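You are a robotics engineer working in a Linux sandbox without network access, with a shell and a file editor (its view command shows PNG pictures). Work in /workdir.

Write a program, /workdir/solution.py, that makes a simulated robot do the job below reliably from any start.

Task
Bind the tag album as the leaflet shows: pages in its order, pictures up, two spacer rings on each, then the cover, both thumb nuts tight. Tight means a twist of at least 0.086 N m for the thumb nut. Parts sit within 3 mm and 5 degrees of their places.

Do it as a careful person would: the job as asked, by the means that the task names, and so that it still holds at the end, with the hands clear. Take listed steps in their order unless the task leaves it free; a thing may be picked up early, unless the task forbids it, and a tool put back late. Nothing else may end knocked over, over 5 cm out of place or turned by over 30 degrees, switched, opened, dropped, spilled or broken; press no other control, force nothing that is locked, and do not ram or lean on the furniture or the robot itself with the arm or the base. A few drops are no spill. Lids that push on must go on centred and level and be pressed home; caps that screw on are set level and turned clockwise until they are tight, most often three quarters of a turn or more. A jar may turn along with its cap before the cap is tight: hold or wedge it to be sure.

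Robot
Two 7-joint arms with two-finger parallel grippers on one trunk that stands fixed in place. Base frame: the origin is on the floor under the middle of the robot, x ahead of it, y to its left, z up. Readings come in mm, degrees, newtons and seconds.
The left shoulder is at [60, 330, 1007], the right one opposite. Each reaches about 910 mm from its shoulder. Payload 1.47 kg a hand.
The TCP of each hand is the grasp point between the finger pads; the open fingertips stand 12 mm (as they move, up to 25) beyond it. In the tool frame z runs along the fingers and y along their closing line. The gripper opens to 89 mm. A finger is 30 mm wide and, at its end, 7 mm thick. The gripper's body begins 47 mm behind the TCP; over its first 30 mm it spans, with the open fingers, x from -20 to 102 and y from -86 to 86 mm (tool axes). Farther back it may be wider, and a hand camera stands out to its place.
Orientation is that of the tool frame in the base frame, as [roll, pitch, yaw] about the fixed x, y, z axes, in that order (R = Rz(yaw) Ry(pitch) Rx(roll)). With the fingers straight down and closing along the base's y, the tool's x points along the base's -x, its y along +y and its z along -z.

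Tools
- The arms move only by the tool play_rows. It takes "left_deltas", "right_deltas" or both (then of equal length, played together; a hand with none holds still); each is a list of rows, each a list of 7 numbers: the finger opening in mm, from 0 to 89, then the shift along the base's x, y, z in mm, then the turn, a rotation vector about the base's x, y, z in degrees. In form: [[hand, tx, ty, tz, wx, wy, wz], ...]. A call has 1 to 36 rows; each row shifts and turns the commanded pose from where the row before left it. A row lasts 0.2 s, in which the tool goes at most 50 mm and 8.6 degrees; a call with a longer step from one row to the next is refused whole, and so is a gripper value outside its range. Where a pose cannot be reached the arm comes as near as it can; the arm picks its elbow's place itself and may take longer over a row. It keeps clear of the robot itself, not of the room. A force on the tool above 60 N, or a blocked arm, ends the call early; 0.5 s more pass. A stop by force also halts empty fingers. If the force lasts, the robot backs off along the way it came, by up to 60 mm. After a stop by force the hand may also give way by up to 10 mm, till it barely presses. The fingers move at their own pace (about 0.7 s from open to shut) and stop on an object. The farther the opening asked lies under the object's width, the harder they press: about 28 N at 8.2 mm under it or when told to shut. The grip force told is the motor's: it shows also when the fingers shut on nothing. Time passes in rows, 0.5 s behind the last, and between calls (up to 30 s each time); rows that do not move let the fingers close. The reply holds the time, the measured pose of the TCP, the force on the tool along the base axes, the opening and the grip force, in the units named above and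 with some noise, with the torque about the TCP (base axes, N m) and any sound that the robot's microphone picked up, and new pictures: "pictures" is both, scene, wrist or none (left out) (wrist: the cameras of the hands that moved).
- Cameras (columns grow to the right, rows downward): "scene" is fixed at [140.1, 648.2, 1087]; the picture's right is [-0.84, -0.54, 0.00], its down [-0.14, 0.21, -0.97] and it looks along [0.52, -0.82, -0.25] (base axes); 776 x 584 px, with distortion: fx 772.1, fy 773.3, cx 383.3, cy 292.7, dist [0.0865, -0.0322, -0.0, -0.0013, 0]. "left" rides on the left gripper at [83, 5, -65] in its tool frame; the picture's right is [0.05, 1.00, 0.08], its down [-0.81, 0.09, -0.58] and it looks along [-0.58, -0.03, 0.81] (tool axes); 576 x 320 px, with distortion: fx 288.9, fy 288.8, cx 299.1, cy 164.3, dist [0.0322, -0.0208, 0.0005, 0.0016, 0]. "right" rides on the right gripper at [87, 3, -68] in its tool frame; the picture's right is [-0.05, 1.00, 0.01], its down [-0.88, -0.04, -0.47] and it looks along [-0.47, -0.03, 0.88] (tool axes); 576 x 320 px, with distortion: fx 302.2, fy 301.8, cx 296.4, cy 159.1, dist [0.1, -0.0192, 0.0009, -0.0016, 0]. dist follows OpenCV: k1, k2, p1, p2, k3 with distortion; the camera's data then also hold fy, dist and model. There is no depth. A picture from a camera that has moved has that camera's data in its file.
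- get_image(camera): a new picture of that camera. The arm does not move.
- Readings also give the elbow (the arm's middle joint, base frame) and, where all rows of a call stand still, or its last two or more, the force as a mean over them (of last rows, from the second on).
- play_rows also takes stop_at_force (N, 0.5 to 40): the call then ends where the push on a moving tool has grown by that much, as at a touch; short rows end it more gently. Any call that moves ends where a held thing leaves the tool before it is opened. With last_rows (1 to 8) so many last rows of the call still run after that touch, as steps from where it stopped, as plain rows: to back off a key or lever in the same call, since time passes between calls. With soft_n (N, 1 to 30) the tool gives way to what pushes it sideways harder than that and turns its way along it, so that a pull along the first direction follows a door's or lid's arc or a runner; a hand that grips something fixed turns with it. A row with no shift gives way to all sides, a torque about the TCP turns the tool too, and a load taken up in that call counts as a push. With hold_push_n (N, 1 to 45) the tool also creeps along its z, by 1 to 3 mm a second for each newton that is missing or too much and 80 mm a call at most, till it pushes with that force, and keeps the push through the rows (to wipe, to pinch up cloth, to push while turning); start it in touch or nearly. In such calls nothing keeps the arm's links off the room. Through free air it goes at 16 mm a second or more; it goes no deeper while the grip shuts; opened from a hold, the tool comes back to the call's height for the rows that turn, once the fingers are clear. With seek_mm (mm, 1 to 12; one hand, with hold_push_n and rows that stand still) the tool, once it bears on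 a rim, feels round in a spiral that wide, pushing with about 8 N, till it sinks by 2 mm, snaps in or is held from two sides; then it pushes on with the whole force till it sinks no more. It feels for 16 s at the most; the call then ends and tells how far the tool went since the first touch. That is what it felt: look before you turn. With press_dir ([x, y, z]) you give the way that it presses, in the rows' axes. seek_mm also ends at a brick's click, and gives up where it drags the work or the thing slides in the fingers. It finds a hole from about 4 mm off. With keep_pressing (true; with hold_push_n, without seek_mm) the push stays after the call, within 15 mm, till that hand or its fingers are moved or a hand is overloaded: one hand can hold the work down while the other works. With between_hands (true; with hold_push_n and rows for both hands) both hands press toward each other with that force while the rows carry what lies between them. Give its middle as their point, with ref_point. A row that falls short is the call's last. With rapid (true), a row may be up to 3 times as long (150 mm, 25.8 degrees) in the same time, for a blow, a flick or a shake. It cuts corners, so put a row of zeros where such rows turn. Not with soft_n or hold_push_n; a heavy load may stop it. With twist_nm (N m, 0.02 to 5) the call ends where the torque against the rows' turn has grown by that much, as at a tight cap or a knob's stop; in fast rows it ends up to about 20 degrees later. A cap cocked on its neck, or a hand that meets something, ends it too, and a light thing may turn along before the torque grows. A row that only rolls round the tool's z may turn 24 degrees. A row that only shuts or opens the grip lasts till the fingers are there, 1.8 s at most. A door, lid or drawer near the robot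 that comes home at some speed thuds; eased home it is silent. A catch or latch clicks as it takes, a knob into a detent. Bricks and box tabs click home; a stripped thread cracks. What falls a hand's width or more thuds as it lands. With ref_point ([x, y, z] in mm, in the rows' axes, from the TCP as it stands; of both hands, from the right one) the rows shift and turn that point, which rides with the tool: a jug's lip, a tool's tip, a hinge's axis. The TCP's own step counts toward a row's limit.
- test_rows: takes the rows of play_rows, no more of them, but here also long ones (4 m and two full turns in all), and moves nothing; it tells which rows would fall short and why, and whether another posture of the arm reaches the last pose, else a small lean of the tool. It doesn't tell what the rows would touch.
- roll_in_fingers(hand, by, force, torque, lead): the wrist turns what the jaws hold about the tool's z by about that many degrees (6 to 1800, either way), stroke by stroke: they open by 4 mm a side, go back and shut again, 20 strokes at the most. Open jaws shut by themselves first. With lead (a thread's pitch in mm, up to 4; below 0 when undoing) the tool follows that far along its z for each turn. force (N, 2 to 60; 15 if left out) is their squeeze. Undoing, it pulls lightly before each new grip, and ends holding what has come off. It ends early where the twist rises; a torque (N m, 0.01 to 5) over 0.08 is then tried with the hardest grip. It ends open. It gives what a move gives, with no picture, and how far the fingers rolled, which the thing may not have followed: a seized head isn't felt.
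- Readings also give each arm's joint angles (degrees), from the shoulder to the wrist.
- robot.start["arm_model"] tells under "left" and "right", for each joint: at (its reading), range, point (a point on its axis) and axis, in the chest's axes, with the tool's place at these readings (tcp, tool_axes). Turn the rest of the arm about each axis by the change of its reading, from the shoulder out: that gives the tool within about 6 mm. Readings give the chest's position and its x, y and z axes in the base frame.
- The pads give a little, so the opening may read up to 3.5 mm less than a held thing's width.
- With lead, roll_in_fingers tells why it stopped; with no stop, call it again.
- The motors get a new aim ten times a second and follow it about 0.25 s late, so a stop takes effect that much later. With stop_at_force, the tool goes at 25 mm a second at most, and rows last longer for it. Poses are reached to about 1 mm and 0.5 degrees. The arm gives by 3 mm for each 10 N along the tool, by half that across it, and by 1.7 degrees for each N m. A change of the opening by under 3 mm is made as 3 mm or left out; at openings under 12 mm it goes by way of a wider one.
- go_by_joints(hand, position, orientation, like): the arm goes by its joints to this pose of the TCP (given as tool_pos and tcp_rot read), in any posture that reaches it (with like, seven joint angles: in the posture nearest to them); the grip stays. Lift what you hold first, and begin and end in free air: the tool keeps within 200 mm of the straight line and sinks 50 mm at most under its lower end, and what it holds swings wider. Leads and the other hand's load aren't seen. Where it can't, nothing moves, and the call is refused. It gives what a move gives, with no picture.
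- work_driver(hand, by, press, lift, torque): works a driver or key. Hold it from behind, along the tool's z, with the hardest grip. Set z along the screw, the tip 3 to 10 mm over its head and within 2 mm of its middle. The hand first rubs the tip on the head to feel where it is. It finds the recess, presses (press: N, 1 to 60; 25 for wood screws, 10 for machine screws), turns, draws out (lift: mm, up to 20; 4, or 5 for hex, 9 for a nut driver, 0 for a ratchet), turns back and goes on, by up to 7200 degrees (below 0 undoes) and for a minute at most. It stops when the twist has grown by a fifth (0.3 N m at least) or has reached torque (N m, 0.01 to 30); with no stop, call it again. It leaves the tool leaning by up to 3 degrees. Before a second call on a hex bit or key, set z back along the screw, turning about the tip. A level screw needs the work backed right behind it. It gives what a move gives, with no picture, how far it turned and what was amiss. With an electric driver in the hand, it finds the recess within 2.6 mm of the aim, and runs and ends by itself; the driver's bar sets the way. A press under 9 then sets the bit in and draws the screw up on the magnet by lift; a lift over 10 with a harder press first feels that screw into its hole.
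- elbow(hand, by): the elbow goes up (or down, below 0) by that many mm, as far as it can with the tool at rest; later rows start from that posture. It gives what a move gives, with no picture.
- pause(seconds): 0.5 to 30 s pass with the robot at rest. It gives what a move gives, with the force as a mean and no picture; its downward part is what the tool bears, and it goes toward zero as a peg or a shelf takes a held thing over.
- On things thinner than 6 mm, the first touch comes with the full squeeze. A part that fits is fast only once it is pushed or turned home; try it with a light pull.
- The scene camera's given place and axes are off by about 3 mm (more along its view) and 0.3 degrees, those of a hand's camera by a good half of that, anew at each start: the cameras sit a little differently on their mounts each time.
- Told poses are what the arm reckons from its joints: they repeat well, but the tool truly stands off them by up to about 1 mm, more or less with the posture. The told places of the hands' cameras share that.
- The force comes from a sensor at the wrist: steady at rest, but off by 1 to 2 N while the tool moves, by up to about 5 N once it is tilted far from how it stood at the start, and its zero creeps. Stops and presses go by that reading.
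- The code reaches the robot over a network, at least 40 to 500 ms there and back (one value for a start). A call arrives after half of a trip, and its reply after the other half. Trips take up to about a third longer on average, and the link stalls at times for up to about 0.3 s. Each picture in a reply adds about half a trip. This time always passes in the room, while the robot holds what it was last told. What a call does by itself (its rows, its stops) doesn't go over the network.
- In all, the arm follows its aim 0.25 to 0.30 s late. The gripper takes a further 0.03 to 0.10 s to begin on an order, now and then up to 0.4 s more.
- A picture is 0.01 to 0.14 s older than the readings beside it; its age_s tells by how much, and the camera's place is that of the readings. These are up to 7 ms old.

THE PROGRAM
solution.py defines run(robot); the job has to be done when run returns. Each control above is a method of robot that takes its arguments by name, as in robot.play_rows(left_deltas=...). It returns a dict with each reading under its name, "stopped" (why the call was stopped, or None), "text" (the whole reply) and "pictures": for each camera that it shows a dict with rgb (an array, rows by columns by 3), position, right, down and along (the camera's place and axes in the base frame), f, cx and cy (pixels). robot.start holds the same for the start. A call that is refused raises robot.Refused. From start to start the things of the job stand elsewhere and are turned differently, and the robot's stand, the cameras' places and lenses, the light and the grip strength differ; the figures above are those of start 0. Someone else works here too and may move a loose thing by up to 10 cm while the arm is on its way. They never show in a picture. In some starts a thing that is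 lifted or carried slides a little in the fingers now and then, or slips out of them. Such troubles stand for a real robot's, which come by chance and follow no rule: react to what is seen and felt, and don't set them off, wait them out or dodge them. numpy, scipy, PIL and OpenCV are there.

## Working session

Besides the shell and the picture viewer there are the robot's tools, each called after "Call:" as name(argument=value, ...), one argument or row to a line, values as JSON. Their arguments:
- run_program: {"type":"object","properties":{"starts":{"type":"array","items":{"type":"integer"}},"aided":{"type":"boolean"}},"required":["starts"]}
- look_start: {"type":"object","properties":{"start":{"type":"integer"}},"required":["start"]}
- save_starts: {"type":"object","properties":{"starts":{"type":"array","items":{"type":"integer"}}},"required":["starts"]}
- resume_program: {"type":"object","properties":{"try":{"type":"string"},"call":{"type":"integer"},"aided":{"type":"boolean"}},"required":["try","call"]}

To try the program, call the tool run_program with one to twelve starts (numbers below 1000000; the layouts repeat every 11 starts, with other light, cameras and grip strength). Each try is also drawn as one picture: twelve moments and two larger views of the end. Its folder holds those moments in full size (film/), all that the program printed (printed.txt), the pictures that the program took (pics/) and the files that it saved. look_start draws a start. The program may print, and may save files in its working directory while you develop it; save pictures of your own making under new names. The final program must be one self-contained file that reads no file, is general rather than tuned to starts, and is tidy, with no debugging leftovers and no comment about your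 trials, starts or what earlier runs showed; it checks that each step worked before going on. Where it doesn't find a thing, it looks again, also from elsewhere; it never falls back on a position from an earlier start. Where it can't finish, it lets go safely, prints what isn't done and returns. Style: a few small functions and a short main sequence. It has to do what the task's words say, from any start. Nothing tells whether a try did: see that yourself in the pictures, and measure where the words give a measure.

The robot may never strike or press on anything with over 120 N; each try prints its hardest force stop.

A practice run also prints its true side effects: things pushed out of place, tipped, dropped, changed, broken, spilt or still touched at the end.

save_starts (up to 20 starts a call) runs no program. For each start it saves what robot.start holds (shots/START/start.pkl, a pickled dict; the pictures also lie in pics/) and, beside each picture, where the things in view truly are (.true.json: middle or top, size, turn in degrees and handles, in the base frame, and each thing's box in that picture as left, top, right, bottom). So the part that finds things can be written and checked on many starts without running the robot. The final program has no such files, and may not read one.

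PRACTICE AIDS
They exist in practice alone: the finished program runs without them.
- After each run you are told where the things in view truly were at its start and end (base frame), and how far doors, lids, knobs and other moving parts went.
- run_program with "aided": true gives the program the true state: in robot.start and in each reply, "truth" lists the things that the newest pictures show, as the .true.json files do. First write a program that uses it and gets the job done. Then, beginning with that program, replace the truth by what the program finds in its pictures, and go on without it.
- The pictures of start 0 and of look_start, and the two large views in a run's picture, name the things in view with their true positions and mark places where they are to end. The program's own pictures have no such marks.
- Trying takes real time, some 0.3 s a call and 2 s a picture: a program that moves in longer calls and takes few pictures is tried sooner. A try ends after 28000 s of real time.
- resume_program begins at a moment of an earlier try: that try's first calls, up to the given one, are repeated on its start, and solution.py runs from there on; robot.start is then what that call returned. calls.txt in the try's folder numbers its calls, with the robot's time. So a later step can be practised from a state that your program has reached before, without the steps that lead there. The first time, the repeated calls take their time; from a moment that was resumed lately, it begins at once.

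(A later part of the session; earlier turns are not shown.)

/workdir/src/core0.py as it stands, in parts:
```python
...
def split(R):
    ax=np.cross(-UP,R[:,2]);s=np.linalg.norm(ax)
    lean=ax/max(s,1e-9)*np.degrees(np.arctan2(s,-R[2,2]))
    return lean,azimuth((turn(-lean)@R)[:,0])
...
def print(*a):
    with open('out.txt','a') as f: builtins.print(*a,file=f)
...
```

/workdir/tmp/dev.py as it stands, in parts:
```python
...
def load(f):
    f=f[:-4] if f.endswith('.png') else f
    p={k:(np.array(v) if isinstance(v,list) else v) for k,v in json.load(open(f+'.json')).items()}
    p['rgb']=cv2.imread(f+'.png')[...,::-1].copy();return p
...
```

```bash
cd /workdir; cat src/c_plan.py
```

```text
# ---------------------------------------------------------------- what lies where

class Bench:
    """The arms and what they know of the things on the table."""

    def __init__(self, robot):
        self.arms = [Arm(robot, "left"), Arm(robot, "right")]
        self.size = self.table = self.wood = self.album = None
        self.cards, self.rings, self.nuts, self.views, self.bumps = {}, [], [], [], []
        self.bound, self.skew, self.surveys = [("back cover", pose())], 0, 0

    @property
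    def top(self):
        """The uppermost card of the album and its place in it."""
        name, place = [(name, place) for name, place in self.bound if name in self.cards][-1]
        return self.cards[name], place

    @property
    def loose_cards(self):
        return [card for card in self.cards.values() if card.name not in dict(self.bound)]

    @property
    def hinge(self):
        return HOLES.mean(0) * self.size

    @property
    def tips(self):
        return carry(self.album, (HOLES + UP * POST) * self.size)

    @property
    def turner(self):
        """The arm on the side of the posts."""
        return self.arms[int(self.album[1, 0] < 0)]

    def park(self, but=None):
        for arm in self.arms:
            if arm is not but and norm(arm.aim - arm.home) > 1:
                arm.move(*arm.route(arm.home))

    def survey(self):
        """Looks over the whole table, from other places each time, and finds all parts."""
        views, offset = [], 30 * toward(137 * self.surveys) * (self.surveys > 0)
        self.surveys += 1
        for arm in self.arms:
            arm.unwind()
        for arm in self.arms:
            for x, y in ((2, 2), (1, 2), (0, 2), (0, 1), (0, 0), (1, 0), (1, 1), (2, 1), (2, 0)):
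                point = offset + (890 - 150 * x, arm.side * (90 + 190 * y), arm.shoulder[2] - 250)
                T = pose(point + UP * (186 + 11 * x)) @ attitude(0, 36 - 9 * x)
                views.append(arm.look(arm.sighting(point, T, (-0.4, 0, 1)), grip=89))
            arm.move(arm.home)
            if self.album is None:
                calibrate(views[-9:])
        self.take_stock(views)

    def take_stock(self, views):
        cards = find_cards(views)
        top = [name for name, _ in self.bound if name not in ("ring", "nut")][-1]
        if top not in cards:
            if self.album is None:
                raise Trouble("the back cover is not in sight")
            cards[top] = self.cards[top]
        if self.album is None:
            self.size, self.table = cards[top].size, np.median([card.at[2] for card in cards.values()]) - RAIL
        for arm in self.arms:
            arm.clear_level = self.table + 85
        self.views, self.cards = views, {name: Part(name, card.pose, self.size) for name, card in cards.items()}
        self.follow_top()
        spots = [(spot, clear) for spot, clear in round_spots(views, self.table, self.size)
                 if norm((self.tips - spot)[:, :2], axis=1).min() > 14]
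        self.wood = self.wood or np.median([paleness(views, spot) for spot, _ in spots[:9]])
        self.rings, self.nuts = find_round_parts(views, spots, self.size, self.wood)
        dbg('stock', self.size, self.table, {n: c.at for n, c in self.cards.items()}, len(self.rings), [n.at for n in self.nuts])

    def follow_top(self):
        card, place = self.top
        self.album = card.pose @ about(self.hinge, -UP * self.skew) @ inv(place)

    def find_posts(self, views):
        """Corrects the pose of the album from close views of its top card and its posts."""
        refit(views, self.top[0])
        self.follow_top()
        foot = self.top[1][2, 3] / self.size + PAGE
        post = circles((2, foot), (2, POST - 3), (1.3, POST))
        old = self.album
        self.album, m, _ = fit(views, [((post + hole) * self.size, 0) for hole in HOLES], self.album,
                         (0.5, 0.5, 0.3), (3, 2, 1.5))
        dbg('posts', m, (inv(old) @ self.album)[:3, 3], carry(self.album, self.hinge + UP * POST * self.size), azimuth(self.album[:3, 0]), self.album[:2, 2] * 57.3)

    def relief(self, without):
        """A function that tells for poses of the tool how far some points that ride with it are above all things."""
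        solids = [tip + circles((3.5, 0)) for tip in self.tips if norm((tip - without.at)[:2]) > 4]
        solids += [carry(self.album, oblong(-101, 101, 100, 0))] + self.bumps
        solids += [ring.at + circles((30, -7)) for ring in self.rings]
        parts = [Part(name, self.album @ place, self.size) for name, place in self.bound]
        for part in parts + self.loose_cards + self.rings + self.nuts[:2]:
            solids += [carry(part.pose, body * self.size) for body in BODIES[part.name] if part is not without]
        ground = np.full((1600, 1200), self.table, np.float32)
        for solid in sorted(solids, key=lambda solid: solid[:, 2].max()):
            hull = cv2.convexHull(np.int32(solid[:, :2] + (0, 800)))
            cv2.fillConvexPoly(ground, hull, max(solid[:, 2].max(), self.table))
        ground = cv2.blur(cv2.dilate(ground, np.ones((5, 5))), (5, 5))

        def gap(T, points):
            x, y, z = np.moveaxis(T[..., :3, :3] @ points.T + T[..., :3, 3:], -2, 0)
            return (z - ground[np.int32(y + 800).clip(0, 1599), np.int32(x).clip(0, 1199)]).min(-1)

        return gap

    def free_spots(self):
        """Bare places on the table between the things."""
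        things = np.vstack([part.corners for part in [*self.cards.values(), *self.rings]])
        hull = cv2.convexHull(np.float32(things[:, :2]))
        patch = circles((6, 0), (15, 0), (24, 0), (32, 0))
        rough = {(x, y, z): roughness(self.views, patch + (x, y, z))
                 for x, y, z in grid(range(450, 850, 20), range(-400, 401, 20), [self.table])
                 if cv2.pointPolygonTest(hull, (x, y), True) > 0}
        return [np.array(spot) for spot in rough if rough[spot] < min(rough.values()) + 0.2]


# ---------------------------------------------------------------- choosing a grasp

ENTRY = 6
DEPTH_COSTS = {7.5: 0, 4.5: 1}


def card_grasps(bench, card):
    """Poses of the tool in the card's frame that pinch its long edges, with their costs."""
    edge, tip = BODIES[card.name][0][:, 2].max() * card.size, tip_length(card.width)
    for along in np.arange(-60, 31, 6) * card.size:
        beside = [grid(along + np.arange(-19, 20), [side * (card.width / 2 + 6)], [0]) for side in (1, -1)]
        rails = max(roughness(bench.views, carry(card.pose, line)) for line in beside)
        for heading, pitch, roll, depth in product((0, 180), range(-20, 41, 5), (-7, 0, 7), DEPTH_COSTS):
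            sink = depth - 13 * abs(np.sin(np.radians(pitch))) + card.width / 2 * abs(np.radians(roll))
            yield (pose((along, 0, edge)) @ attitude(heading, pitch, roll) @ pose(UP * (sink - tip)),
                   8 * min(rails, 0.5) + (along / 50) ** 2 + (pitch / 35) ** 2 + abs(roll) / 7 + DEPTH_COSTS[depth])


def round_grasp(part, pitch, depth, back=0):
    """The pose of the tool in a level frame at the part whose fingers reach that deep below its top."""
    angle = np.radians(pitch)
    lowest = (tip_length(part.width) - 2.5) * np.cos(angle) + 13 * abs(np.sin(angle)) + 2.5
    return pose((back, 0, part.corners[:, 2].max() - part.at[2] - depth + lowest)) @ attitude(0, pitch)


def round_grasps(part, pitches=range(0, 46, 5)):
    depths = (7, 4) if part.name == "ring" else (9, 6)
    return [(round_grasp(part, pitch, depth), (pitch / 30) ** 2 + 2 * (depth < depths[0]))
            for pitch in pitches for depth in depths]


def spun(at):
    return [pose(at, UP * heading) for heading in range(0, 360, 15)]


def plan(bench, arms, part, starts, grasps, goals):
    """The easiest way to take the part at one of its starts to one of its goals: the arm and its two poses."""
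    gap, points = bench.relief(part), np.r_[hand_points(part.width + 9), hand_points(part.width)[:224]]
    (grasps, grasp_costs), (goals, goal_costs) = (map(np.array, zip(*pairs)) for pairs in (grasps, goals))
    tools, ways = np.r_[starts, goals][:, None] @ grasps, []
    lifted = tools.copy()
    lifted[..., 2, 3] = arms[0].clear_level + 25
    for arm in arms:
        cost = arm.strain(lifted)
        within = cost < 2 * TOO_COSTLY
        cost[within] += ramp(gap(tools[within], points), 2.5, -0.5)
        picks, puts = cost[:len(starts)], cost[len(starts):] + goal_costs[:, None]
        total = picks.min(0) + puts.min(0) + grasp_costs
        best = total.argmin()
        ways.append((total[best], arm, starts[picks[:, best].argmin()] @ grasps[best],
                     goals[puts[:, best].argmin()] @ grasps[best]))
        plan.info[arm.name] = (picks[:, best].min(), puts[:, best].min(), grasp_costs[best], goal_costs[puts[:, best].argmin()])
    cost, arm, pick, put = min(ways, key=lambda way: way[0])
    G = inv(part.pose) @ pick
    dbg('plan', part.name, part.at.round(), arm.name, round(cost, 1), np.array(plan.info[arm.name]).round(1), 'G', G[:3, 3].round(), np.degrees(np.arcsin(G[2, :2])).round(), round(azimuth(G[:3, 0])),
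        'post', np.round(arm.posture(pick)), np.round(arm.posture(put)), 'gap', gap(pick, points).round(1), gap(put, points).round(1), 'tilt', round(tilt(put @ inv(G))))
    if cost > 2 * TOO_COSTLY:
        raise OutOfReach(f"there is no way to take the {part.name}")
    return arm, pick, put


def plan_stroke(bench, place):
    """The pitch and the headings of a clockwise stroke on the nut at that place."""
    arm, strokes = bench.turner, []
    middle = azimuth(bench.album[:3, 0]) - 97 * arm.side
    for pitch in range(20, 41, 5):
        headings = middle + np.arange(50, -51, -5)
        tools = [pose((bench.album @ place)[:3, 3] + UP * 50) @ attitude(heading, pitch) for heading in headings]
        strokes.append((pitch, headings[arm.strain(np.array(tools)) < 2]))
    pitch, headings = max(strokes, key=lambda stroke: min(len(stroke[1]), 14))
    if len(headings) < 5:
        raise OutOfReach("the posts are too far off to turn a nut")
    return pitch, headings


def plan_binding(bench, part, place):
    """Plans to carry a part to where it has just gone onto the posts above its place."""
    onto = bench.album @ pose((*place[:2, 3], POST * bench.size - part.body[:, 2].min() - ENTRY))
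    if part.name == "ring":
        return plan(bench, bench.arms, part, spun(part.at), round_grasps(part), [(T, 0) for T in spun(onto[:3, 3])])
    if part.name == "nut":
        pitch, headings = plan_stroke(bench, place)
        goal = pose(onto[:3, 3], UP * headings[0])
        return plan(bench, [bench.turner], part, spun(part.at), round_grasps(part, [pitch]), [(goal, 0)])
    goals = [(onto @ about(bench.hinge, (roll, lift, 0)), (roll / 4.5) ** 2 + (lift / 4.5) ** 2)
             for roll, lift in product((-7, -3.5, 0, 3.5, 7), (0, 4))]
    return plan(bench, bench.arms, part, [part.pose], card_grasps(bench, part), goals)


def plan_nut_move(bench, nut, tip):
    """Plans to carry a nut to a bare spot, and if so asked to tip its hole a quarter turn down."""
    starts, grasps, tipped = spun(nut.at), round_grasps(nut), pose(UP * 7 * nut.size)
    if tip:
        if tilt(nut.pose) < 135:
            starts = [pose(nut.at, UP * azimuth(nut.pose[:3, 2]))]
        grasps = [(round_grasp(nut, -12, np.ptp(nut.corners[:, 2]) - 2, 10), 0)]
        tipped = pose(UP * 10 * nut.size, (0, -68, 0))
    goals = [(T @ tipped, ramp(bench.turner.distance(spot), 600, 800))
             for spot in bench.free_spots() for T in spun(spot)]
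    return plan(bench, bench.arms, nut, starts, grasps, goals)
plan.info = {}
```

```bash
cd /workdir; cat src/d_act.py src/z_dev.py; cat tmp/ed.py tmp/sum.py
```

```text
# ---------------------------------------------------------------- handling

def examine(arm, part, T, **options):
    """Corrects the pose of a part from close by, with the tool turned as in the pose."""
    refit(arm.study(carry(part.pose, part.looks[0][0].mean(0)), T, **options), part)


def see_held(arm, views):
    """Checks that the hand still has its part, and finds how it sits in the fingers."""
    part = arm.held
    if not -7 < arm.width - part.width < 3:
        raise Trouble(f"the {part.name} is not in the hand")
    part.pose = views[-1].tool @ arm.hold
    refit(views[-1:], part, held=True)
    arm.hold = inv(views[-1].tool) @ part.pose
    for view in views:
        view.hide(carry(view.tool @ arm.hold, part.body * 1.03))


def grasp(bench, arm, part, pick):
    bench.park(but=arm)
    relative = inv(part.pose) @ pick
    examine(arm, part, pick, grip=part.width + 9)
    above = raised(part.pose @ relative, 15)
    arm.settle(above, above[:3, 3])
    short = arm.feel(-15 * UP)
    if short > 2.5:
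        bench.bumps.append(carry(arm.tool, hand_points(arm.grip)[[0, 13, 112, 125]]))
        raise Trouble(f"something is in the way beside the {part.name}")
    if short:
        arm.move(raised(arm.aim, 1))
    arm.move(grip=part.width - 10, rest=2)
    arm.held, arm.hold, arm.taken_at = part, inv(arm.tool) @ part.pose, arm.aim


def take(bench, arm, part, pick):
    grasp(bench, arm, part, pick)
    arm.move(raised(arm.aim, 15), step=5)


def release(arm):
    arm.move(grip=arm.width + 9, rest=2)
    arm.held = None
    arm.move(arm.hovering(arm.aim), step=15)


def set_down(arm, put):
    above = raised(put, 12)
    arm.move(*arm.route(above))
    if arm.feel(-16 * UP):
        arm.move(raised(arm.aim, 1))
    arm.held.pose = arm.tool @ arm.hold
    release(arm)


def probe(bench, arm, onto, offset):
    """Lowers the held part over the posts, shifted by the offset; returns how far it stays above its way."""
    part, hold = arm.held, arm.hold
    hole = np.zeros(3) if part.round else bench.hinge
    above = bench.album @ pose(offset + UP * (ENTRY + 5)) @ onto
    arm.settle(above @ inv(hold), carry(above, hole))
    arm.feel(-(ENTRY + 6) * bench.album[:3, 2], step=0.6 if part.name == "nut" else 1.2)
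    if not part.round:
        see_held(arm, [arm.look()])
    short = (carry(inv(bench.album) @ arm.tool @ arm.hold, hole) - carry(onto, hole))[2]
    dbg('THREAD', part.name, offset[:2], round(short, 1))
    return short


def thread(bench, arm, onto):
    """Brings the held part onto the posts, to that pose in the album's frame, feeling round for them if need be."""
    for search in (np.r_[np.zeros((1, 3)), circles((1.1, 0))[::6]], np.r_[np.zeros((1, 3)), circles((1.1, 0))[3::6], circles((2.1, 0))[::3]]):
        views = arm.study(carry(bench.album, np.array([52, 0, 35]) * bench.size), bench.album @ onto @ inv(arm.hold))
        see_held(arm, views)
        bench.find_posts(views)
        on = probe(bench, arm, onto, (4.5, 0, 0)) - 1.7 if arm.held.name == "nut" else 1.8
        if any(probe(bench, arm, onto, offset) < on for offset in search):
            return
    raise Trouble(f"the {arm.held.name} does not go onto its post")


def lower_home(bench, arm, place):
    """Takes the held part down the posts as far as the fingers have room, and lets it go."""
    part = arm.held
    part.pose = arm.tool @ arm.hold
    room = bench.relief(part)(arm.tool, np.r_[hand_points(part.width), hand_points(part.width + 9)])
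    way = min(room, carry(inv(bench.album @ place), part.corners)[:, 2].min()) - 2
    dbg('lower', room, way, (inv(bench.album @ place) @ part.pose)[:3, 3])
    if way > 1 and arm.feel(-way * bench.album[:3, 2]):
        arm.move(raised(arm.aim, 1.5))
    release(arm)


def hold_album(bench, arm):
    """Presses a hand on the cover's far part, leaning away from the posts, so that the album cannot turn."""
    spot, away = carry(bench.top[0].pose, np.array([-35, 0, COVER]) * bench.size), azimuth(-bench.album[:3, 0])
    leans = [pose(turn=30 * toward(away + 90 + arm.side * by)) @ attitude(away - 25 * arm.side) for by in (20, 40, 60)]
    presses = [touching(spot + 8 * UP, T, 0) for T in leans]
    arm.move(*arm.route(min(presses, key=arm.strain)), grip=0)
    if not arm.feel(-16 * UP):
        raise Trouble("the cover is not under the hand")
    arm.move(rest=5, hold_push_n=8, press_dir=[0, 0, -1], keep_pressing=True)


def touching(spot, T, opening):
    """The pose of the tool, turned as given, in which its fingertips rest on the spot."""
    points = carry(T, hand_points(opening))
    return pose(spot - points[points[:, 2] < points[:, 2].min() + 0.1].mean(0)) @ T


def tighten(bench, arm, place):
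    """Turns the nut that the hand has set on its post clockwise, stroke by stroke, till it is tight."""
    pitch, headings = plan_stroke(bench, place)
    nut, at = arm.held, arm.aim[:3, 3].copy()
    lowest = (bench.album @ place)[2, 3] + round_grasp(nut, pitch, 10)[2, 3]
    hold_album(bench, next(other for other in bench.arms if other is not arm))
    arm.held = None
    for stroke in range(int(9 * 360 / np.ptp(headings))):
        if arm.move(*(pose(at) @ attitude(heading, pitch) for heading in headings[1:]), twist_nm=0.15):
            break
        arm.move(grip=nut.width + 7)
        at[2] = max(at[2] - np.ptp(headings) / 360, lowest)
        arm.move(*(pose(at) @ attitude(heading, pitch) for heading in headings[-2::-1]))
        arm.move(grip=nut.width - 10, rest=2)
        if arm.width < nut.width - 4:
            raise Trouble("the nut has left its post")
    else:
        raise Trouble("the nut does not get tight")
    dbg('TIGHT', stroke, np.ptp(headings), pitch)
    release(arm)
    bench.park(but=arm)


def draw_nearer(bench, card, by=30):
    """Draws a card toward the robot under the fingertips, after any card that lies in its way."""
    arm = min(bench.arms, key=lambda arm: arm.distance(card.at))
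    heading = arm.outward(card.at)
    for other in bench.loose_cards:
        ahead, aside, _ = carry(inv(pose(card.at, UP * heading)), other.at)
        if -card.width - by - 25 < ahead < 0 and abs(aside) < 100 and other is not card:
            draw_nearer(bench, other, by)
    bench.park(but=arm)
    top = UP * card.body[:, 2].max()
    leans = [attitude(heading, pitch) for pitch in range(0, 56, 5)]
    lean = min(leans, key=lambda T: arm.strain(touching(card.at + 80 * UP, T, 45)))
    examine(arm, card, touching(card.at, lean, 45), grip=45)
    arm.move(*arm.route(touching(card.at + top + 8 * UP, lean, 45)))
    if not arm.feel(-20 * UP):
        raise Trouble(f"the {card.name} is not under the hand")
    pull = pose(-by * toward(heading))
    arm.move(pull @ arm.aim, step=3, hold_push_n=5, press_dir=[0, 0, -1])
    card.pose = pull @ card.pose
    examine(arm, card, arm.aim)


def ready_nut(bench, nut, place):
    """Sees to it that a nut stands on its hole, off the cards, where the hand that turns it can take it."""
    for _ in range(7):
        arm = min(bench.arms, key=lambda arm: arm.distance(nut.at))
        bench.park(but=arm)
        T = pose(nut.at) @ attitude(arm.outward(nut.at), np.interp(arm.distance(nut.at), (600, 850), (10, 35)))
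        read_nut(arm.study(nut.at, T, grip=60), nut)
        upright = tilt(nut.pose) < 45
        if upright and nut.at[2] < bench.table + 12 and attempt(plan_binding, bench, nut, place):
            return
        arm, pick, put = attempt(plan_nut_move, bench, nut, not upright) or plan_nut_move(bench, nut, False)
        take(bench, arm, nut, pick)
        set_down(arm, put)
    raise Trouble("a nut does not stay upright")


def attempt(planner, *arguments):
    try:
        return planner(*arguments)
    except OutOfReach:
        return None


# ---------------------------------------------------------------- the job

def steps(size):
    """The parts in the leaflet's order, each with its place in the album."""
    for number, card in enumerate(LEAFLET + ["front cover"]):
        level = COVER + number * PAGE
        yield card, pose(UP * level * size)
        name, above = ("ring", SHEET) if card in LEAFLET else ("nut", COVER + NUT / 2)
        for hole in HOLES:
            yield name, pose((hole + UP * (level + above)) * size)


def choose(bench, name, place):
    """A loose part of that name, made ready to be taken, and the plan for it."""
    parts = [part for part in bench.loose_cards + bench.rings + bench.nuts if part.name == name]
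    if not parts:
        raise Trouble(f"no {name} is in sight")
    part = parts[0]
    if name == "nut":
        ready_nut(bench, part, place)
    for _ in range(0 if part.round else 5):
        way = attempt(plan_binding, bench, part, place)
        if way:
            return part, way
        draw_nearer(bench, part)
    return part, plan_binding(bench, part, place)


def bind(bench, name, place):
    part, (arm, pick, put) = choose(bench, name, place)
    onto = inv(bench.album) @ put @ inv(pick) @ part.pose
    take(bench, arm, part, pick)
    thread(bench, arm, onto)
    (tighten if name == "nut" else lower_home)(bench, arm, place)
    part.pose = bench.album @ place
    examine(arm, part, put)
    off = inv(bench.album @ place) @ part.pose
    dbg('BOUND', name, off[:3, 3], turn_of(off))
    if not part.round:
        bench.skew = turn_of(off)[2]
    bench.rings, bench.nuts = ([other for other in parts if other is not part] for parts in (bench.rings, bench.nuts))
    bench.bound.append((name, place))


def run(robot):
    bench = Bench(robot)
    bench.survey()
    job = list(steps(bench.size))
    for nut in bench.nuts[:2]:
        ready_nut(bench, nut, job[-1][1])
    for name, place in job:
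        bind(bench, name, place)
    bench.park()


# ================================================================ DEV HARNESS
import pickle, builtins, time, traceback, sys
np.set_printoptions(precision=2,suppress=True,linewidth=220)
FITS=[];LOG=[];VIEWS=[];NPIC={'left':0,'right':0}
def dbg(*a):
    with open('out.txt','a') as f: builtins.print(*a,file=f)
def _stack():
    f=sys._getframe(2);n=[]
    while f and f.f_code.co_name!='run':
        if f.f_code.co_name[0] not in '<_' and f.f_code.co_name not in('move','call'): n.append(f.f_code.co_name)
        f=f.f_back
    return '/'.join(n[::-1][-4:])
class Spy:
    def __init__(s,r): s.r=r;s.start=r.start;s.Refused=r.Refused
    def __getattr__(s,n):
        def call(**k):
            t0=time.time();r=getattr(s.r,n)(**k);t0=time.time()-t0
            h=k.get('hand') or ('left' if 'left_deltas' in k else 'right')
            for c,p in r.get('pictures',{}).items():
                if c in NPIC: NPIC[c]+=1;p['index']=NPIC[c]
            LOG.append(1)
            if h+'_tool_pos' in r:
                ex=[f'{a}: {v}' for a,v in r.items() if not a.startswith(('left_','right_','chest','pictures','stopped')) and 'allow' not in a and a not in('t','text','truth')]
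                dbg(' ',len(LOG),h[0],_stack(),'t',r['t'],'rt',round(t0,1),'p',r[h+'_tool_pos'],'F',r[h+'_wrist_force'],r[h+'_wrist_torque'][2],'w',r[h+'_width'],r[h+'_grip_force'],'J',[round(j) for j in r[h+'_joint angles']],('STOP '+r['stopped'][11:70]) if r['stopped'] else '',*['!!'+e for e in ex])
            if r.get('truth'): s.truth=r['truth']
            return r
        return call
_vi=View.__init__
def _view_init(s,arm,picture):
    _vi(s,arm,picture);s.id=len(VIEWS)
    VIEWS.append(dict(arm=arm,tool=arm.tool,width=arm.width,call=len(LOG),tag=_stack(),truth=arm.reply.get('truth'),picture={k:v for k,v in picture.items() if k!='rgb'}))
View.__init__=_view_init
_run=run
def run(robot):
    t=time.time()
    try: _run(Spy(robot))
    except Exception: dbg(traceback.format_exc());builtins.print('CRASH',traceback.format_exc()[-300:])
    dbg('real',time.time()-t,'cpu',time.process_time())
    pickle.dump(FITS,open('fits.pkl','wb'))
    pickle.dump([dict(v,arm=v['arm'].name,mount_error=v['arm'].mount_error) for v in VIEWS],open('views.pkl','wb'))
def sub(p,*pairs):
    p='/workdir/src/'+p+'.py';s=open(p).read()
    for a,b in zip(pairs[::2],pairs[1::2]):
        if isinstance(a,tuple):
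            i=s.index(a[0]);j=s.index(a[1],i) if a[1] else len(s);s=s[:i]+b+s[j:]
        else:
            assert a in s,a
            s=s.replace(a,b)
    open(p,'w').write(s)
import sys,re,glob
for r in sorted(sum([glob.glob(f'/workdir/runs/{a}*') for a in sys.argv[1:]],[])):
    o=[];n=0;last=''
    for l in open(r+'/out.txt'):
        w=l.split()
        if l.startswith('THREAD'): n+=1
        elif l.startswith('BOUND'):
            v=[float(x) for x in re.findall(r'-?\d+\.\d*(?:e-?\+?\d+)?',l)]
            o.append(f"{w[1][:2]}{n}"+(f"({v[0]:.1f},{v[1]:.1f},{v[2]:.1f},{v[5]:.1f}°)" if w[1] not in('ring','nut') else f'(z{v[2]:.1f})' if abs(v[2])>1.5 or w[1]=='nut' else ''));n=0
        elif l.startswith(('TROUBLE','TIGHT','real','DRAG','NUTMOVE','SQUARE')): o.append('['+l.strip()[:70]+']')
    print(r.split('/')[-1],'L',int(r.split('start')[-1])%11,*o)
```

```bash
cd /workdir; ls runs | tail -12; ls runs/014_start6 | head -20; python tmp/sum.py 014; cat tmp/prof.py; ls runs/015*; cat runs/015*/printed.txt
```

```text
012_start17
012_start18
012_start19
012_start20
012_start21
013_start1
013_start6
014_start1
014_start2
014_start5
014_start6
015_start6
calls.txt
film
film.png
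fits.pkl
out.txt
pics
printed.txt
solution.py
views.pkl
014_start1 L 1 bl1(0.1,0.1,-0.2,0.1°) ri1 ri1 or1(-0.5,0.6,1.1,0.1°) ri1(z-1.6) ri1 pu1(-0.5,0.9,0.7,0.2°) ri1 ri1 ye1(-0.1,0.1,0.1,0.3°) ri1 ri1 re1(0.3,-0.2,0.5,-0.1°) ri1 ri1 fr4(0.5,0.7,-0.5,0.4°) [TIGHT 23 100.0 20] nu2(z-0.4) [TIGHT 22 100.0 20] nu2(z-0.9) [real 8945.604588985443 cpu 23.827023301]
014_start2 L 2 bl2(0.7,-0.9,0.1,0.0°) ri1 ri1 or1(-0.1,-0.4,-0.3,0.1°) ri1 ri1 pu1(0.7,0.5,-0.1,-0.4°) ri1 ri1 [real 608.1938946247101 cpu 14.872660431]
014_start5 L 5 bl2(-0.1,-0.6,0.8,-0.2°) [real 189.80745482444763 cpu 5.822555389]
014_start6 L 6 bl3(0.7,0.4,0.2,0.4°) ri1 ri1 or1(0.3,0.8,1.8,-0.1°) ri1 ri1 pu2(1.2,-0.4,0.9,0.0°) ri1 ri3 ye1(0.2,0.4,0.5,-0.1°) ri1 ri1 re1(0.5,-0.4,0.3,0.1°) ri1 ri1 fr1(0.2,-0.4,-0.0,-0.3°) [TIGHT 27 90.0 20] nu2(z-1.6) [TIGHT 23 100.0 20] nu2(z-0.8) [real 8527.965095281601 cpu 21.44539482]

def run(robot):
    def mk(n):
        a=Arm.__new__(Arm);a.robot,a.name,a.reply=robot,n,robot.start;a.side=1 if n=='left' else -1
        a.shoulder=np.array([60,330*a.side,1007.]);a.aim=a.tool;a.grip=a.width;a.held=None;a.clear_level=829;return a
    L,R=mk('left'),mk('right')
    def rows(rs,**k):
        L.reply=robot.play_rows(left_deltas=rs,**k)
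    def turn(g,deg,n): return [[g,0,0,0,0,0,deg/n]]*n
    def still(g,n=1): return [[g,0,0,0,0,0,0]]*n
    rows(still(6.4,8))
    rows(turn(6.4,-90,11),twist_nm=.19)
    rows(still(24)+turn(24,90,11)+still(6.4))
    rows(turn(6.4,-90,5),twist_nm=.19,rapid=True)
    rows(still(24)+turn(24,90,5)+still(24),rapid=True)
    rows(still(24,8))
    for i in range(2):
        rows(still(0)+turn(0,-90,5)+still(0)+still(24)+turn(24,90,5)+still(24),rapid=True,twist_nm=.19)
    for i in range(2):
        rows(still(12.5)+turn(12.5,-90,5)+still(12.5)+still(24)+turn(24,90,5)+still(24),rapid=True,twist_nm=.19)
    away=-90.6
    T=touching(np.array([733,-54,800+8.]),pose(turn=30*toward(away+90-20))@attitude(away+25),0)
    R.move(*R.route(T),grip=0)
    R.feel(-16*UP)
    rows(still(24,8))
    R.move(rest=5,hold_push_n=8,press_dir=[0,0,-1],keep_pressing=True)
    rows(still(24,8))
    rows(still(0,8))
    rows(turn(0,-90,11),twist_nm=.19)
    dbg(L.reply['text'])
calls.txt
film
film.png
fits.pkl
out.txt
printed.txt
solution.py
views.pkl
```

View /workdir/start0/pics/000_scene.png

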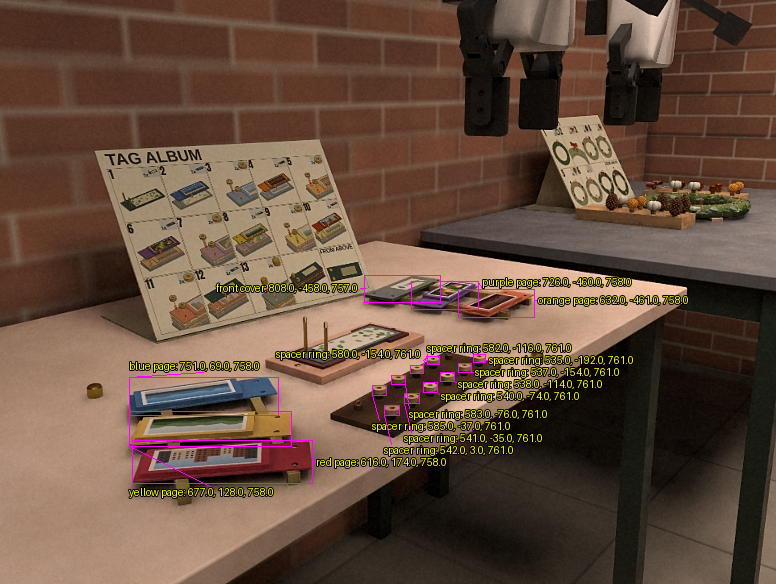

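```bash
cd /workdir; cat runs/015_start6/out.txt | cut -c1-220; ls shots; ls shots/3/pics; cat runs/014_start6/printed.txt
```

```text
  1 l rows t 780.3 rt 39.7 p [751.6, 43.8, 836.2] F [-0.7, 0.5, 0.2] -0.03 w 16.8 21.3 J [32, 62, -11, 48, -9, 62, 64] 
  2 l rows t 783.1 rt 56.6 p [751.5, 44.3, 836.3] F [-1.2, 0.1, 0.0] 0.01 w 16.8 21.5 J [6, 56, 23, 63, -10, 48, -35] 
  3 l rows t 787.1 rt 17.8 p [751.5, 43.8, 836.7] F [-1.2, 0.5, 1.2] -0.01 w 16.8 22.5 J [32, 62, -12, 48, -8, 61, 64] 
  4 l rows t 788.7 rt 22.8 p [751.1, 43.8, 836.9] F [-0.5, -1.4, 2.0] 0.05 w 16.8 23.1 J [7, 56, 22, 63, -9, 47, -35] 
  5 l rows t 791.1 rt 3.8 p [751.5, 43.7, 835.8] F [-0.3, 0.5, -0.3] -0.01 w 23.7 0.2 J [33, 62, -12, 49, -7, 60, 63] 
  6 l rows t 793.3 rt 1.0 p [751.5, 43.9, 835.6] F [-0.1, 0.3, -0.4] 0.0 w 23.7 0.2 J [33, 62, -12, 49, -7, 60, 63] 
  7 l rows t 797.2 rt 22.1 p [751.1, 43.9, 836.1] F [-0.5, 0.9, -0.1] -0.04 w 23.7 0.0 J [33, 62, -13, 49, -6, 60, 63] 
  8 l rows t 801.0 rt 27.0 p [751.3, 44.0, 836.5] F [-0.7, 0.6, -0.3] -0.03 w 23.9 0.1 J [33, 62, -12, 48, -7, 61, 63] 
  9 l rows t 805.0 rt 25.0 p [751.2, 43.3, 836.3] F [-0.1, 0.6, -0.4] -0.02 w 23.9 0.0 J [33, 62, -13, 49, -6, 61, 63] 
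  10 l rows t 809.0 rt 23.0 p [751.2, 43.8, 836.0] F [-0.6, 0.2, -0.2] -0.02 w 23.9 0.1 J [33, 62, -14, 48, -6, 61, 63] 
  11 r  t 813.5 rt 2.6 p [728.7, -51.5, 836.6] F [0.6, -0.3, -1.8] 0.03 w 0.0 18.7 J [16, 47, 2, 77, 34, 42, 60] 
  12 r feel t 816.0 rt 14.7 p [729.6, -51.6, 827.8] F [0.5, -0.3, -0.2] 0.03 w 0.0 18.1 J [16, 48, 2, 77, 34, 41, 60] STOP row 9 (right hand): the force on the tool changed by as muc
  13 l rows t 818.2 rt 45.0 p [751.0, 44.1, 836.0] F [-0.3, 0.6, 0.2] -0.02 w 23.9 0.1 J [33, 62, -14, 48, -6, 61, 63] 
  14 r  t 819.8 rt 27.4 p [730.5, -52.0, 826.6] F [-1.2, -1.4, 7.3] 0.07 w 0.0 17.6 J [16, 48, 3, 77, 34, 40, 59] 
  15 l rows t 822.0 rt 31.2 p [750.8, 44.1, 836.1] F [-0.3, 0.6, 0.3] -0.02 w 23.9 0.1 J [33, 62, -14, 48, -6, 61, 63] 
  16 l rows t 824.4 rt 28.9 p [750.9, 43.7, 836.2] F [0.3, -0.8, 0.2] -0.01 w 16.8 22.9 J [33, 62, -14, 49, -6, 61, 63] 
  17 l rows t 827.2 rt 39.7 p [751.3, 44.6, 836.1] F [-0.7, 2.7, -0.2] 0.04 w 16.8 22.8 J [8, 56, 20, 63, -7, 48, -36] 
t: 827.2
left_tool_pos: [751.3, 44.6, 836.1]
left_tcp_rot: [-179.7, -19.2, -57.4]
left_wrist_force: [-0.7, 2.7, -0.2]
left_wrist_torque: [-0.01, -0.07, 0.04]
left_width: 16.8
left_grip_force: 22.8
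left_joint angles: [7.9, 55.9, 20.5, 62.6, -6.6, 48.1, -36.1]
left_elbow: [325.2, 274.9, 1130.0]
right_tool_pos: [730.8, -52.0, 826.6]
right_tcp_rot: [-157.1, 20.4, -61.3]
right_wrist_force: [-0.2, -0.9, 7.4]
right_still pressing with: 8
right_wrist_torque: [0.13, 0.04, 0.04]
right_width: 0.0
right_grip_force: 17.9
right_joint angles: [15.8, 48.0, 2.7, 77.4, 34.2, 39.9, 59.0]
right_elbow: [303.0, -259.1, 1163.9]
left joints allow a turn about the tool's z of: [150.0, -230.0]
chest position: [-0.2, 0.2, 1007.1]
chest axes: [[1.0, 0.0, 0.0002], [0.0, 1.0, -0.0001], [-0.0002, 0.0001, 1.0]]
real 428.1903266906738 cpu 0.911584285
0
1
10
11
12
13
14
15
16
17
18
19
2
3
4
5
6
7
8
9
000_left.json
000_left.png
000_left.true.json
000_right.json
000_right.png
000_right.true.json
000_scene.json
000_scene.png
000_scene.true.json
```

```bash
cd /workdir; python - <<'E'
import cv2,glob,numpy as np
ims=[]
for s in sorted(int(x.split('/')[-1]) for x in glob.glob('shots/*'))[:24]:
    f=glob.glob(f'shots/{s}/pics/*scene.png')[0]
    im=cv2.imread(f)
    im=cv2.resize(im[100:400,0:560],(448,240),interpolation=cv2.INTER_AREA)
    im=np.clip(im*(230/np.percentile(im,97,axis=(0,1))),0,255).astype('uint8')
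    cv2.putText(im,str(s),(5,20),0,.7,(0,255,0),2);ims.append(im)
while len(ims)%4: ims.append(ims[0]*0)
cv2.imwrite('tmp/m.png',np.vstack([np.hstack(ims[i:i+4]) for i in range(0,len(ims),4)]))
E
```

```text
(no output)
```

View /workdir/tmp/m.png

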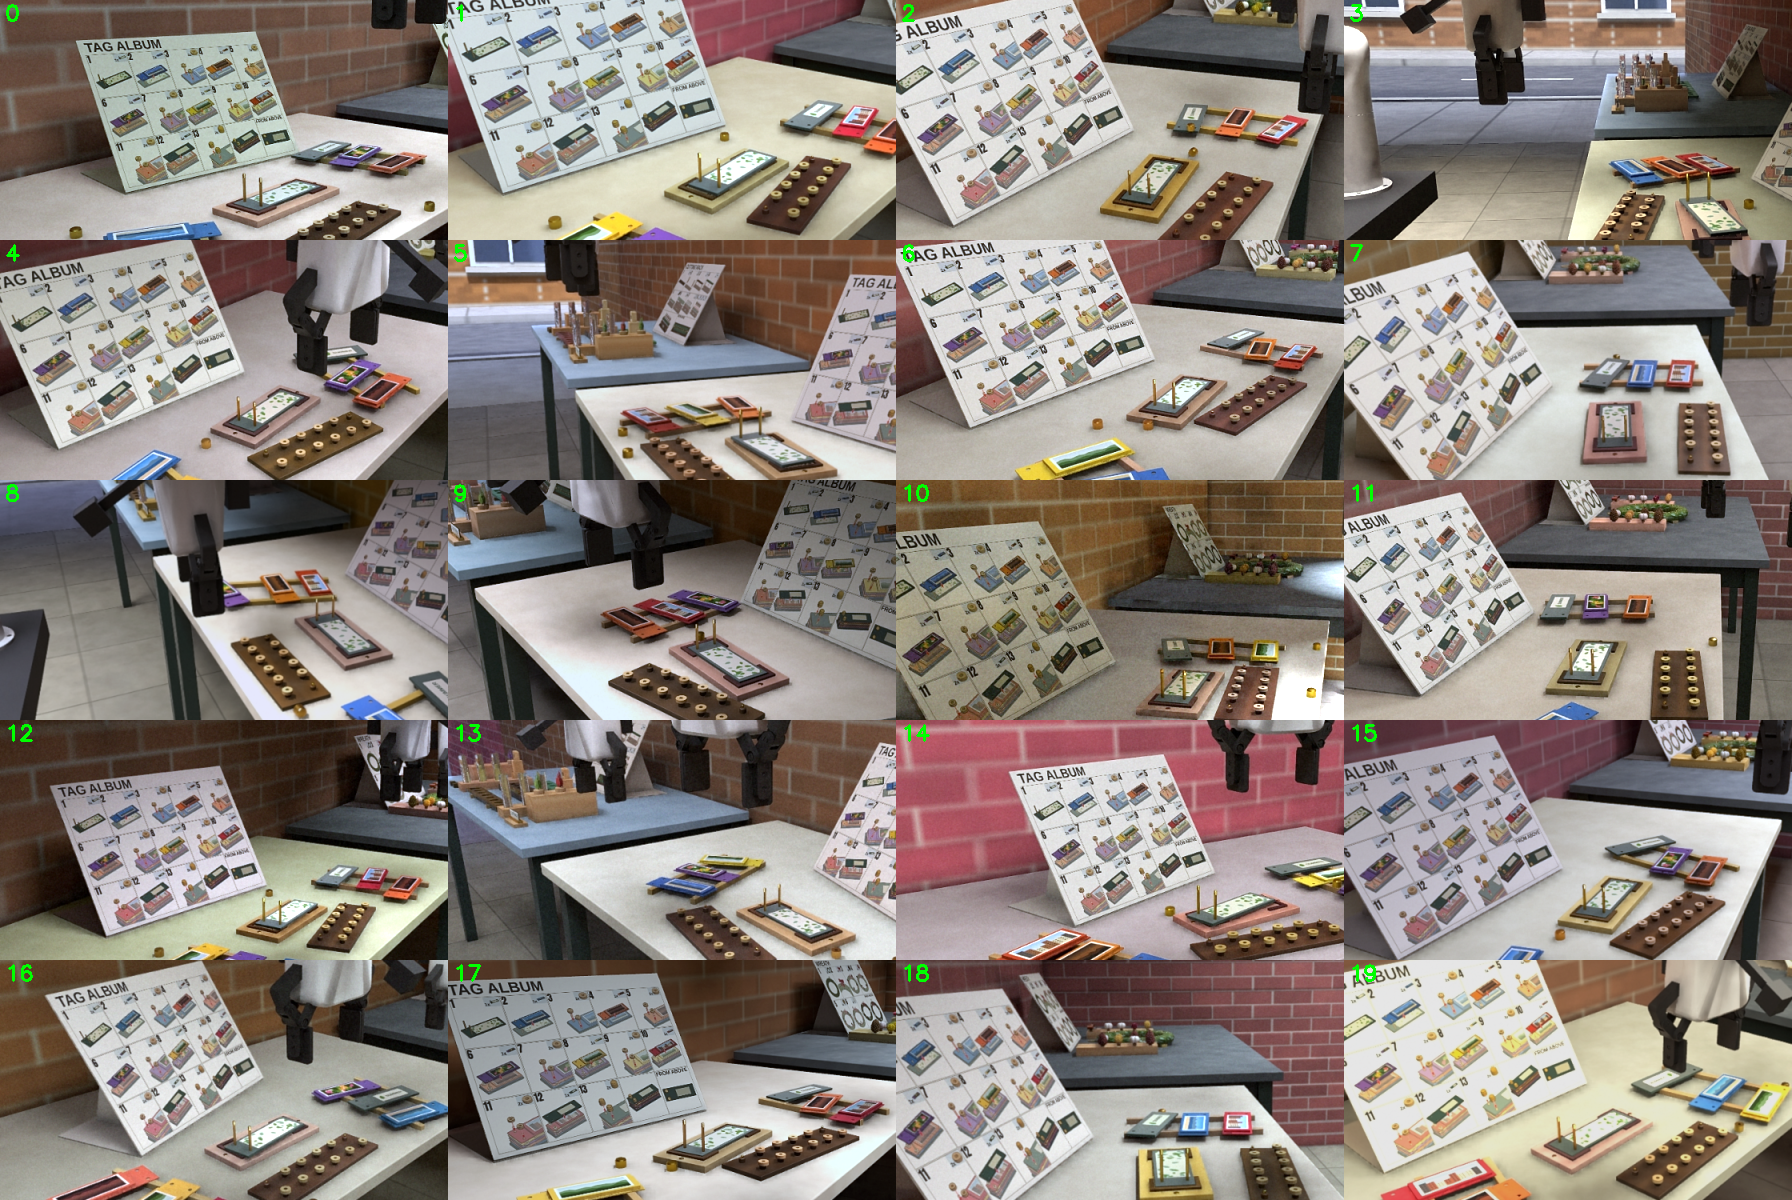

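```bash
cd /workdir; grep -n "" runs/014_start5/out.txt | tail -42 | sed -E 's/ J \[[^]]*\]//; s/ rt [0-9.]+//' | cut -c1-200; cat tmp/fits.py
```

```text
108:study [-0.25 -0.25  1.  ] [-0.6   0.25  1.  ] 0.8556369471552608
109:  67 r bind/thread/study/look t 162.8 p [674.2, -90.2, 853.1] F [0.5, -0.5, -0.1] 0.03 w 16.3 26.0 
110:  68 r bind/thread/study/look t 165.1 p [699.7, -12.1, 853.2] F [0.7, -0.5, -0.2] 0.04 w 16.3 25.7 
111:refit ring 0.89 [-1.2  -0.66 -3.28] [ 0. -0. -0.] [37] [698.77 -12.43 824.14]
112:refit blue page 1.0 [ 0.71 -0.01  0.04] [ 0.33 -0.41 -0.03] [36, 37] [734.17 -88.48 763.15]
113:posts 0.6212952790436921 [-0.15  0.47 -0.01] [732.06 -22.79 812.78] 92.0299340602161 [ 0.57 -0.12]
114:  69 r bind/thread/probe/settle t 167.1 p [752.3, -22.6, 848.7] F [0.8, -0.2, -0.3] 0.02 w 16.3 25.9 
115:  70 r bind/thread/probe/settle t 168.5 p [751.9, -22.8, 845.4] F [1.1, -0.6, 0.0] 0.05 w 16.3 25.9 
116:settle [-0.2   1.08  1.26] [-0.02  0.33  0.09]
117:  71 r bind/thread/probe/settle t 170.3 p [752.6, -22.1, 846.8] F [0.3, -0.5, -0.1] 0.03 w 16.3 25.5 
118:settle [-0.95  0.36 -0.13] [-0.05  0.43  0.09]
119:  72 r bind/thread/probe/settle t 171.7 p [752.1, -21.9, 846.3] F [0.7, -0.2, 0.1] 0.02 w 16.3 25.7 
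120:settle [-0.21  0.03  0.35] [-0.32 -0.05  0.09]
121:  73 r bind/thread/probe/feel t 174.9 p [751.7, -22.0, 837.3] F [0.5, -0.7, 0.4] 0.04 w 16.3 25.4 STOP row 11 (right hand): the force on the tool changed by as mu
122:THREAD ring [0. 0.] 1.6
123:lower 8.16760550837762 6.167605508377619 [-0.16  0.15 43.54]
124:  74 r bind/lower_home/feel t 176.5 p [752.1, -22.2, 837.3] F [0.5, -0.5, 0.2] 0.04 w 16.3 25.5 STOP row 4 (right hand): the force on the tool changed by as muc
125:  75 r bind/lower_home t 177.5 p [751.5, -21.7, 838.7] F [0.5, -0.4, 0.1] 0.04 w 16.3 25.3 
126:  76 r bind/lower_home/release t 178.9 p [751.4, -21.8, 838.6] F [0.4, -0.6, -0.1] 0.04 w 25.3 0.0 
127:  77 r bind/lower_home/release t 180.1 p [751.8, -21.9, 854.4] F [0.3, -0.8, -0.3] 0.04 w 25.3 0.1 
128:study [-0.25 -0.25  1.  ] [-0.6   0.25  1.  ] 0.8535797927162337
129:  78 r bind/examine/study/look t 182.1 p [723.3, 8.4, 854.1] F [0.3, -0.6, -0.5] 0.04 w 25.3 0.0 
130:  79 r bind/examine/study/look t 184.4 p [693.1, -82.5, 853.9] F [0.6, -0.4, -0.1] 0.03 w 25.3 0.1 
131:refit ring 0.41 [ 0.28 -0.23 -5.67] [-0. -0.  0.] [38, 39] [750.6  -22.25 759.03]
132:Traceback (most recent call last):
133:  File "solution.py", line 1080, in run
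134:    try: _run(Spy(robot))
135:         ~~~~^^^^^^^^^^^^
136:  File "solution.py", line 1041, in run
137:    bind(bench, name, place)
138:    ~~~~^^^^^^^^^^^^^^^^^^^^
139:  File "solution.py", line 1025, in bind
140:    examine(arm, part, put)
141:    ~~~~~~~^^^^^^^^^^^^^^^^
142:  File "solution.py", line 816, in examine
143:    refit(arm.study(carry(part.pose, part.looks[0][0].mean(0)), T, **options), part)
144:    ~~~~~^^^^^^^^^^^^^^^^^^^^^^^^^^^^^^^^^^^^^^^^^^^^^^^^^^^^^^^^^^^^^^^^^^^^^^^^^^^
145:  File "solution.py", line 559, in refit
146:    raise Trouble(f"the {part.name} is not where it should be")
147:<run_path>.Trouble: the ring is not where it should be
148:
149:real 189.80745482444763 cpu 5.822555389
"""fits.py run name tagfilter [half zoom cols last]"""
import sys;sys.path.insert(0,'tmp')
from off import *
import warnings;warnings.simplefilter('ignore')
boot(globals())
runs,name,tag=sys.argv[1:4];half,zoom,cols,last=[float(a) for a in sys.argv[4:]]
ims=[];L=[]
for run in runs.split(','):
    arms,V=load_run(globals(),run,True);I=[];M=[]
    for n,s,T,m,ids in pickle.load(open(f'runs/{run}/fits.pkl','rb')):
        held=len(ids)==1
        if name in n and (held if tag=='held' else (tag in V[ids[0]].tag and not held)):
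            for i in ids:
                p=Part(n,T,s);I.append(overlay(globals(),V[i],p.looks,T,1,half=int(half),zoom=zoom,gain=0,at=carry(T,p.looks[0][0].mean(0))));M.append(f'{i} {m:.2f}')
    ims+=I[-int(last):];L+=M[-int(last):]
show(ims,int(cols),labels=L)
```

```bash
cd /workdir; python - <<'E'
import pickle,numpy as np
for run in ('014_start6','014_start1'):
    V=pickle.load(open(f'runs/{run}/views.pkl','rb'))
    last={}
    print(run)
    if run.endswith('6'):
        print([t for t in V[-1]['truth'] if 'nut' in t['name'] or 'cover' in t['name']][:3]); print(set(t['name'] for v in V for t in v['truth'] or []))
    for i,v in enumerate(V):
        o=[]
        for t in v['truth'] or []:
            n=t['name']
            if not ('page' in n or 'cover' in n or 'jig' in n or 'base' in n or 'board' in n): continue
            p=t.get('middle') or t.get('top') or t.get('position')
            s=(tuple(p),t.get('turn'))
            if abs(p[1])<160 and 650<p[0]<800 and 'thread' not in v['tag'] and last.get(n)!=s:
                o.append(f"{n[:6]} {p} {t.get('turn')}");last[n]=s
        if o: print(i,*o,sep=' | ')
E
grep -h -B1 "BOUND ring" runs/014*/out.txt | grep refit | awk '{printf "%s ",$3}'; echo; grep -h -B1 "BOUND nut" runs/014*/out.txt | grep refit | awk '{printf "%s ",$3}'
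```

```text
014_start6
[{'name': 'front cover', 'centre': [736.0, -18.0, 798.0], 'size': [159.0, 56.0, 5.0], 'yaw': -89.0, 'tilt': 0, 'foot_top_z': [795.0, 800.0]}]
{'blue page', 'purple page', 'yellow page', 'spacer ring', 'red page', 'front cover', 'orange page'}
0.88 0.85 0.9 0.76 0.88 0.84 0.84 0.83 0.83 0.91 0.91 0.71 0.84 0.88 0.88 0.88 0.91 0.91 0.91 0.88 0.91 0.87 0.8 0.86 0.9 0.91 
0.72 0.75 0.75 0.79 Traceback (most recent call last):
  File "<stdin>", line 14, in <module>
TypeError: 'NoneType' object is not iterable
```

```bash
cd /workdir; cat > tmp/tr.py <<'E'
import pickle,numpy as np,sys,glob
for run in sorted(sum([glob.glob(f'/workdir/runs/{a}*') for a in sys.argv[1:]],[])):
    V=pickle.load(open(f'{run}/views.pkl','rb'))
    hist={};print(run[14:])
    fin={t['name']:t for v in V for t in v['truth'] or []}
    if 'blue page' not in fin: continue
    b=np.array(fin['blue page']['centre'])
    for i,v in enumerate(V):
        for t in v['truth'] or []:
            n=t['name'];p=np.array(t['centre'])
            if 'ring' in n or np.linalg.norm((p-b)[:2])>20 or ('thread' in v['tag'] and n not in hist): continue
            s='%d,%d,%d°%s'%(*(p-b)[:2],t['yaw']-fin['blue page']['yaw'],'t%d'%t['tilt'] if t['tilt'] else '')
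            if not hist.get(n) or hist[n][-1][1]!=s: hist.setdefault(n,[]).append((i,s))
    for n,h in hist.items(): print('  ',n[:6],*[f'{i}:{s}' for i,s in (h if len(h)<8 else h[:3]+h[-4:])])
E
python tmp/tr.py 014; grep posts runs/014_start6/out.txt | awk '{print $(NF-3),$(NF-2),$(NF-1)}' | tr '\n' ';'
```

```text
014_start1
   blue p 35:1,-5,-1° 72:1,-5,-1°t1 73:0,-6,-1° 123:-1,-3,0° 133:-2,-3,0° 141:-1,-2,0° 149:0,0,0°
   orange 54:1,-5,-1° 60:1,-6,-1° 72:1,-6,-1°t1 104:0,-5,0° 123:-1,-4,0° 132:-1,-3,0° 149:0,-1,1°
   purple 73:0,-6,-1° 91:-1,-6,0° 104:-1,-5,0° 123:-1,-4,0° 132:-2,-3,0° 141:-1,-2,0° 149:-1,0,1°
   yellow 92:-1,-5,0° 111:-1,-4,0° 123:-2,-4,0° 132:-2,-3,0° 141:-1,-2,1° 149:0,0,1°
   red pa 111:-1,-4,-1° 123:-2,-3,-1° 132:-2,-3,0° 141:0,-2,1° 149:1,0,2°
   front  133:-3,-2,0° 141:-1,-2,0° 149:0,0,1°
014_start2
   blue p 40:0,0,0°
   orange 59:0,-1,0°
   purple 78:-1,0,0° 90:-1,0,-1°
014_start5
   blue p 32:0,0,0°
014_start6
   blue p 33:-1,-1,0° 70:0,-1,0° 71:0,-1,-1° 84:0,0,-1° 122:0,-1,0° 129:0,0,0°
   orange 52:-1,-1,-1° 70:0,-1,-1° 84:0,0,-1° 122:0,-1,-1° 129:0,0,-1° 145:0,1,-1°
   purple 72:0,0,-1° 122:1,0,-1° 128:0,0,-1° 129:1,0,-1° 137:1,1,0° 145:1,1,-1°
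   yellow 91:0,0,-1° 137:1,0,0° 145:1,1,0°
   red pa 110:1,0,-1° 137:2,0,1° 145:3,0,1°
   front  129:1,0,-1° 137:2,0,1° 145:3,0,1°
89.37170256957751 [0.39 0.2;89.30693765210317 [ 0.46;808.43] 89.16004166901345 [-0.27;806.86] 89.28904307837995 [-1.04;89.41179531851702 [ 0.38;89.27654513923491 [ 0.29;807.42] 88.91599805639633 [0.45;89.04241941170247 [ 0.18;[ 0.38 -0.5;] 88.88753132769122 [0.25;88.9486281102722 [ 0.19;808.01] 88.87949533377163 [-0.1;807.72] 88.8868266757627 [-0.66;808.01] 89.13234531606746 [0.49;[ 0.41 -0.2;809.59] 89.49508291079974 [-0.06;89.76721845606936 [ 0.52;91.10629248941582 [ 0.39;
```

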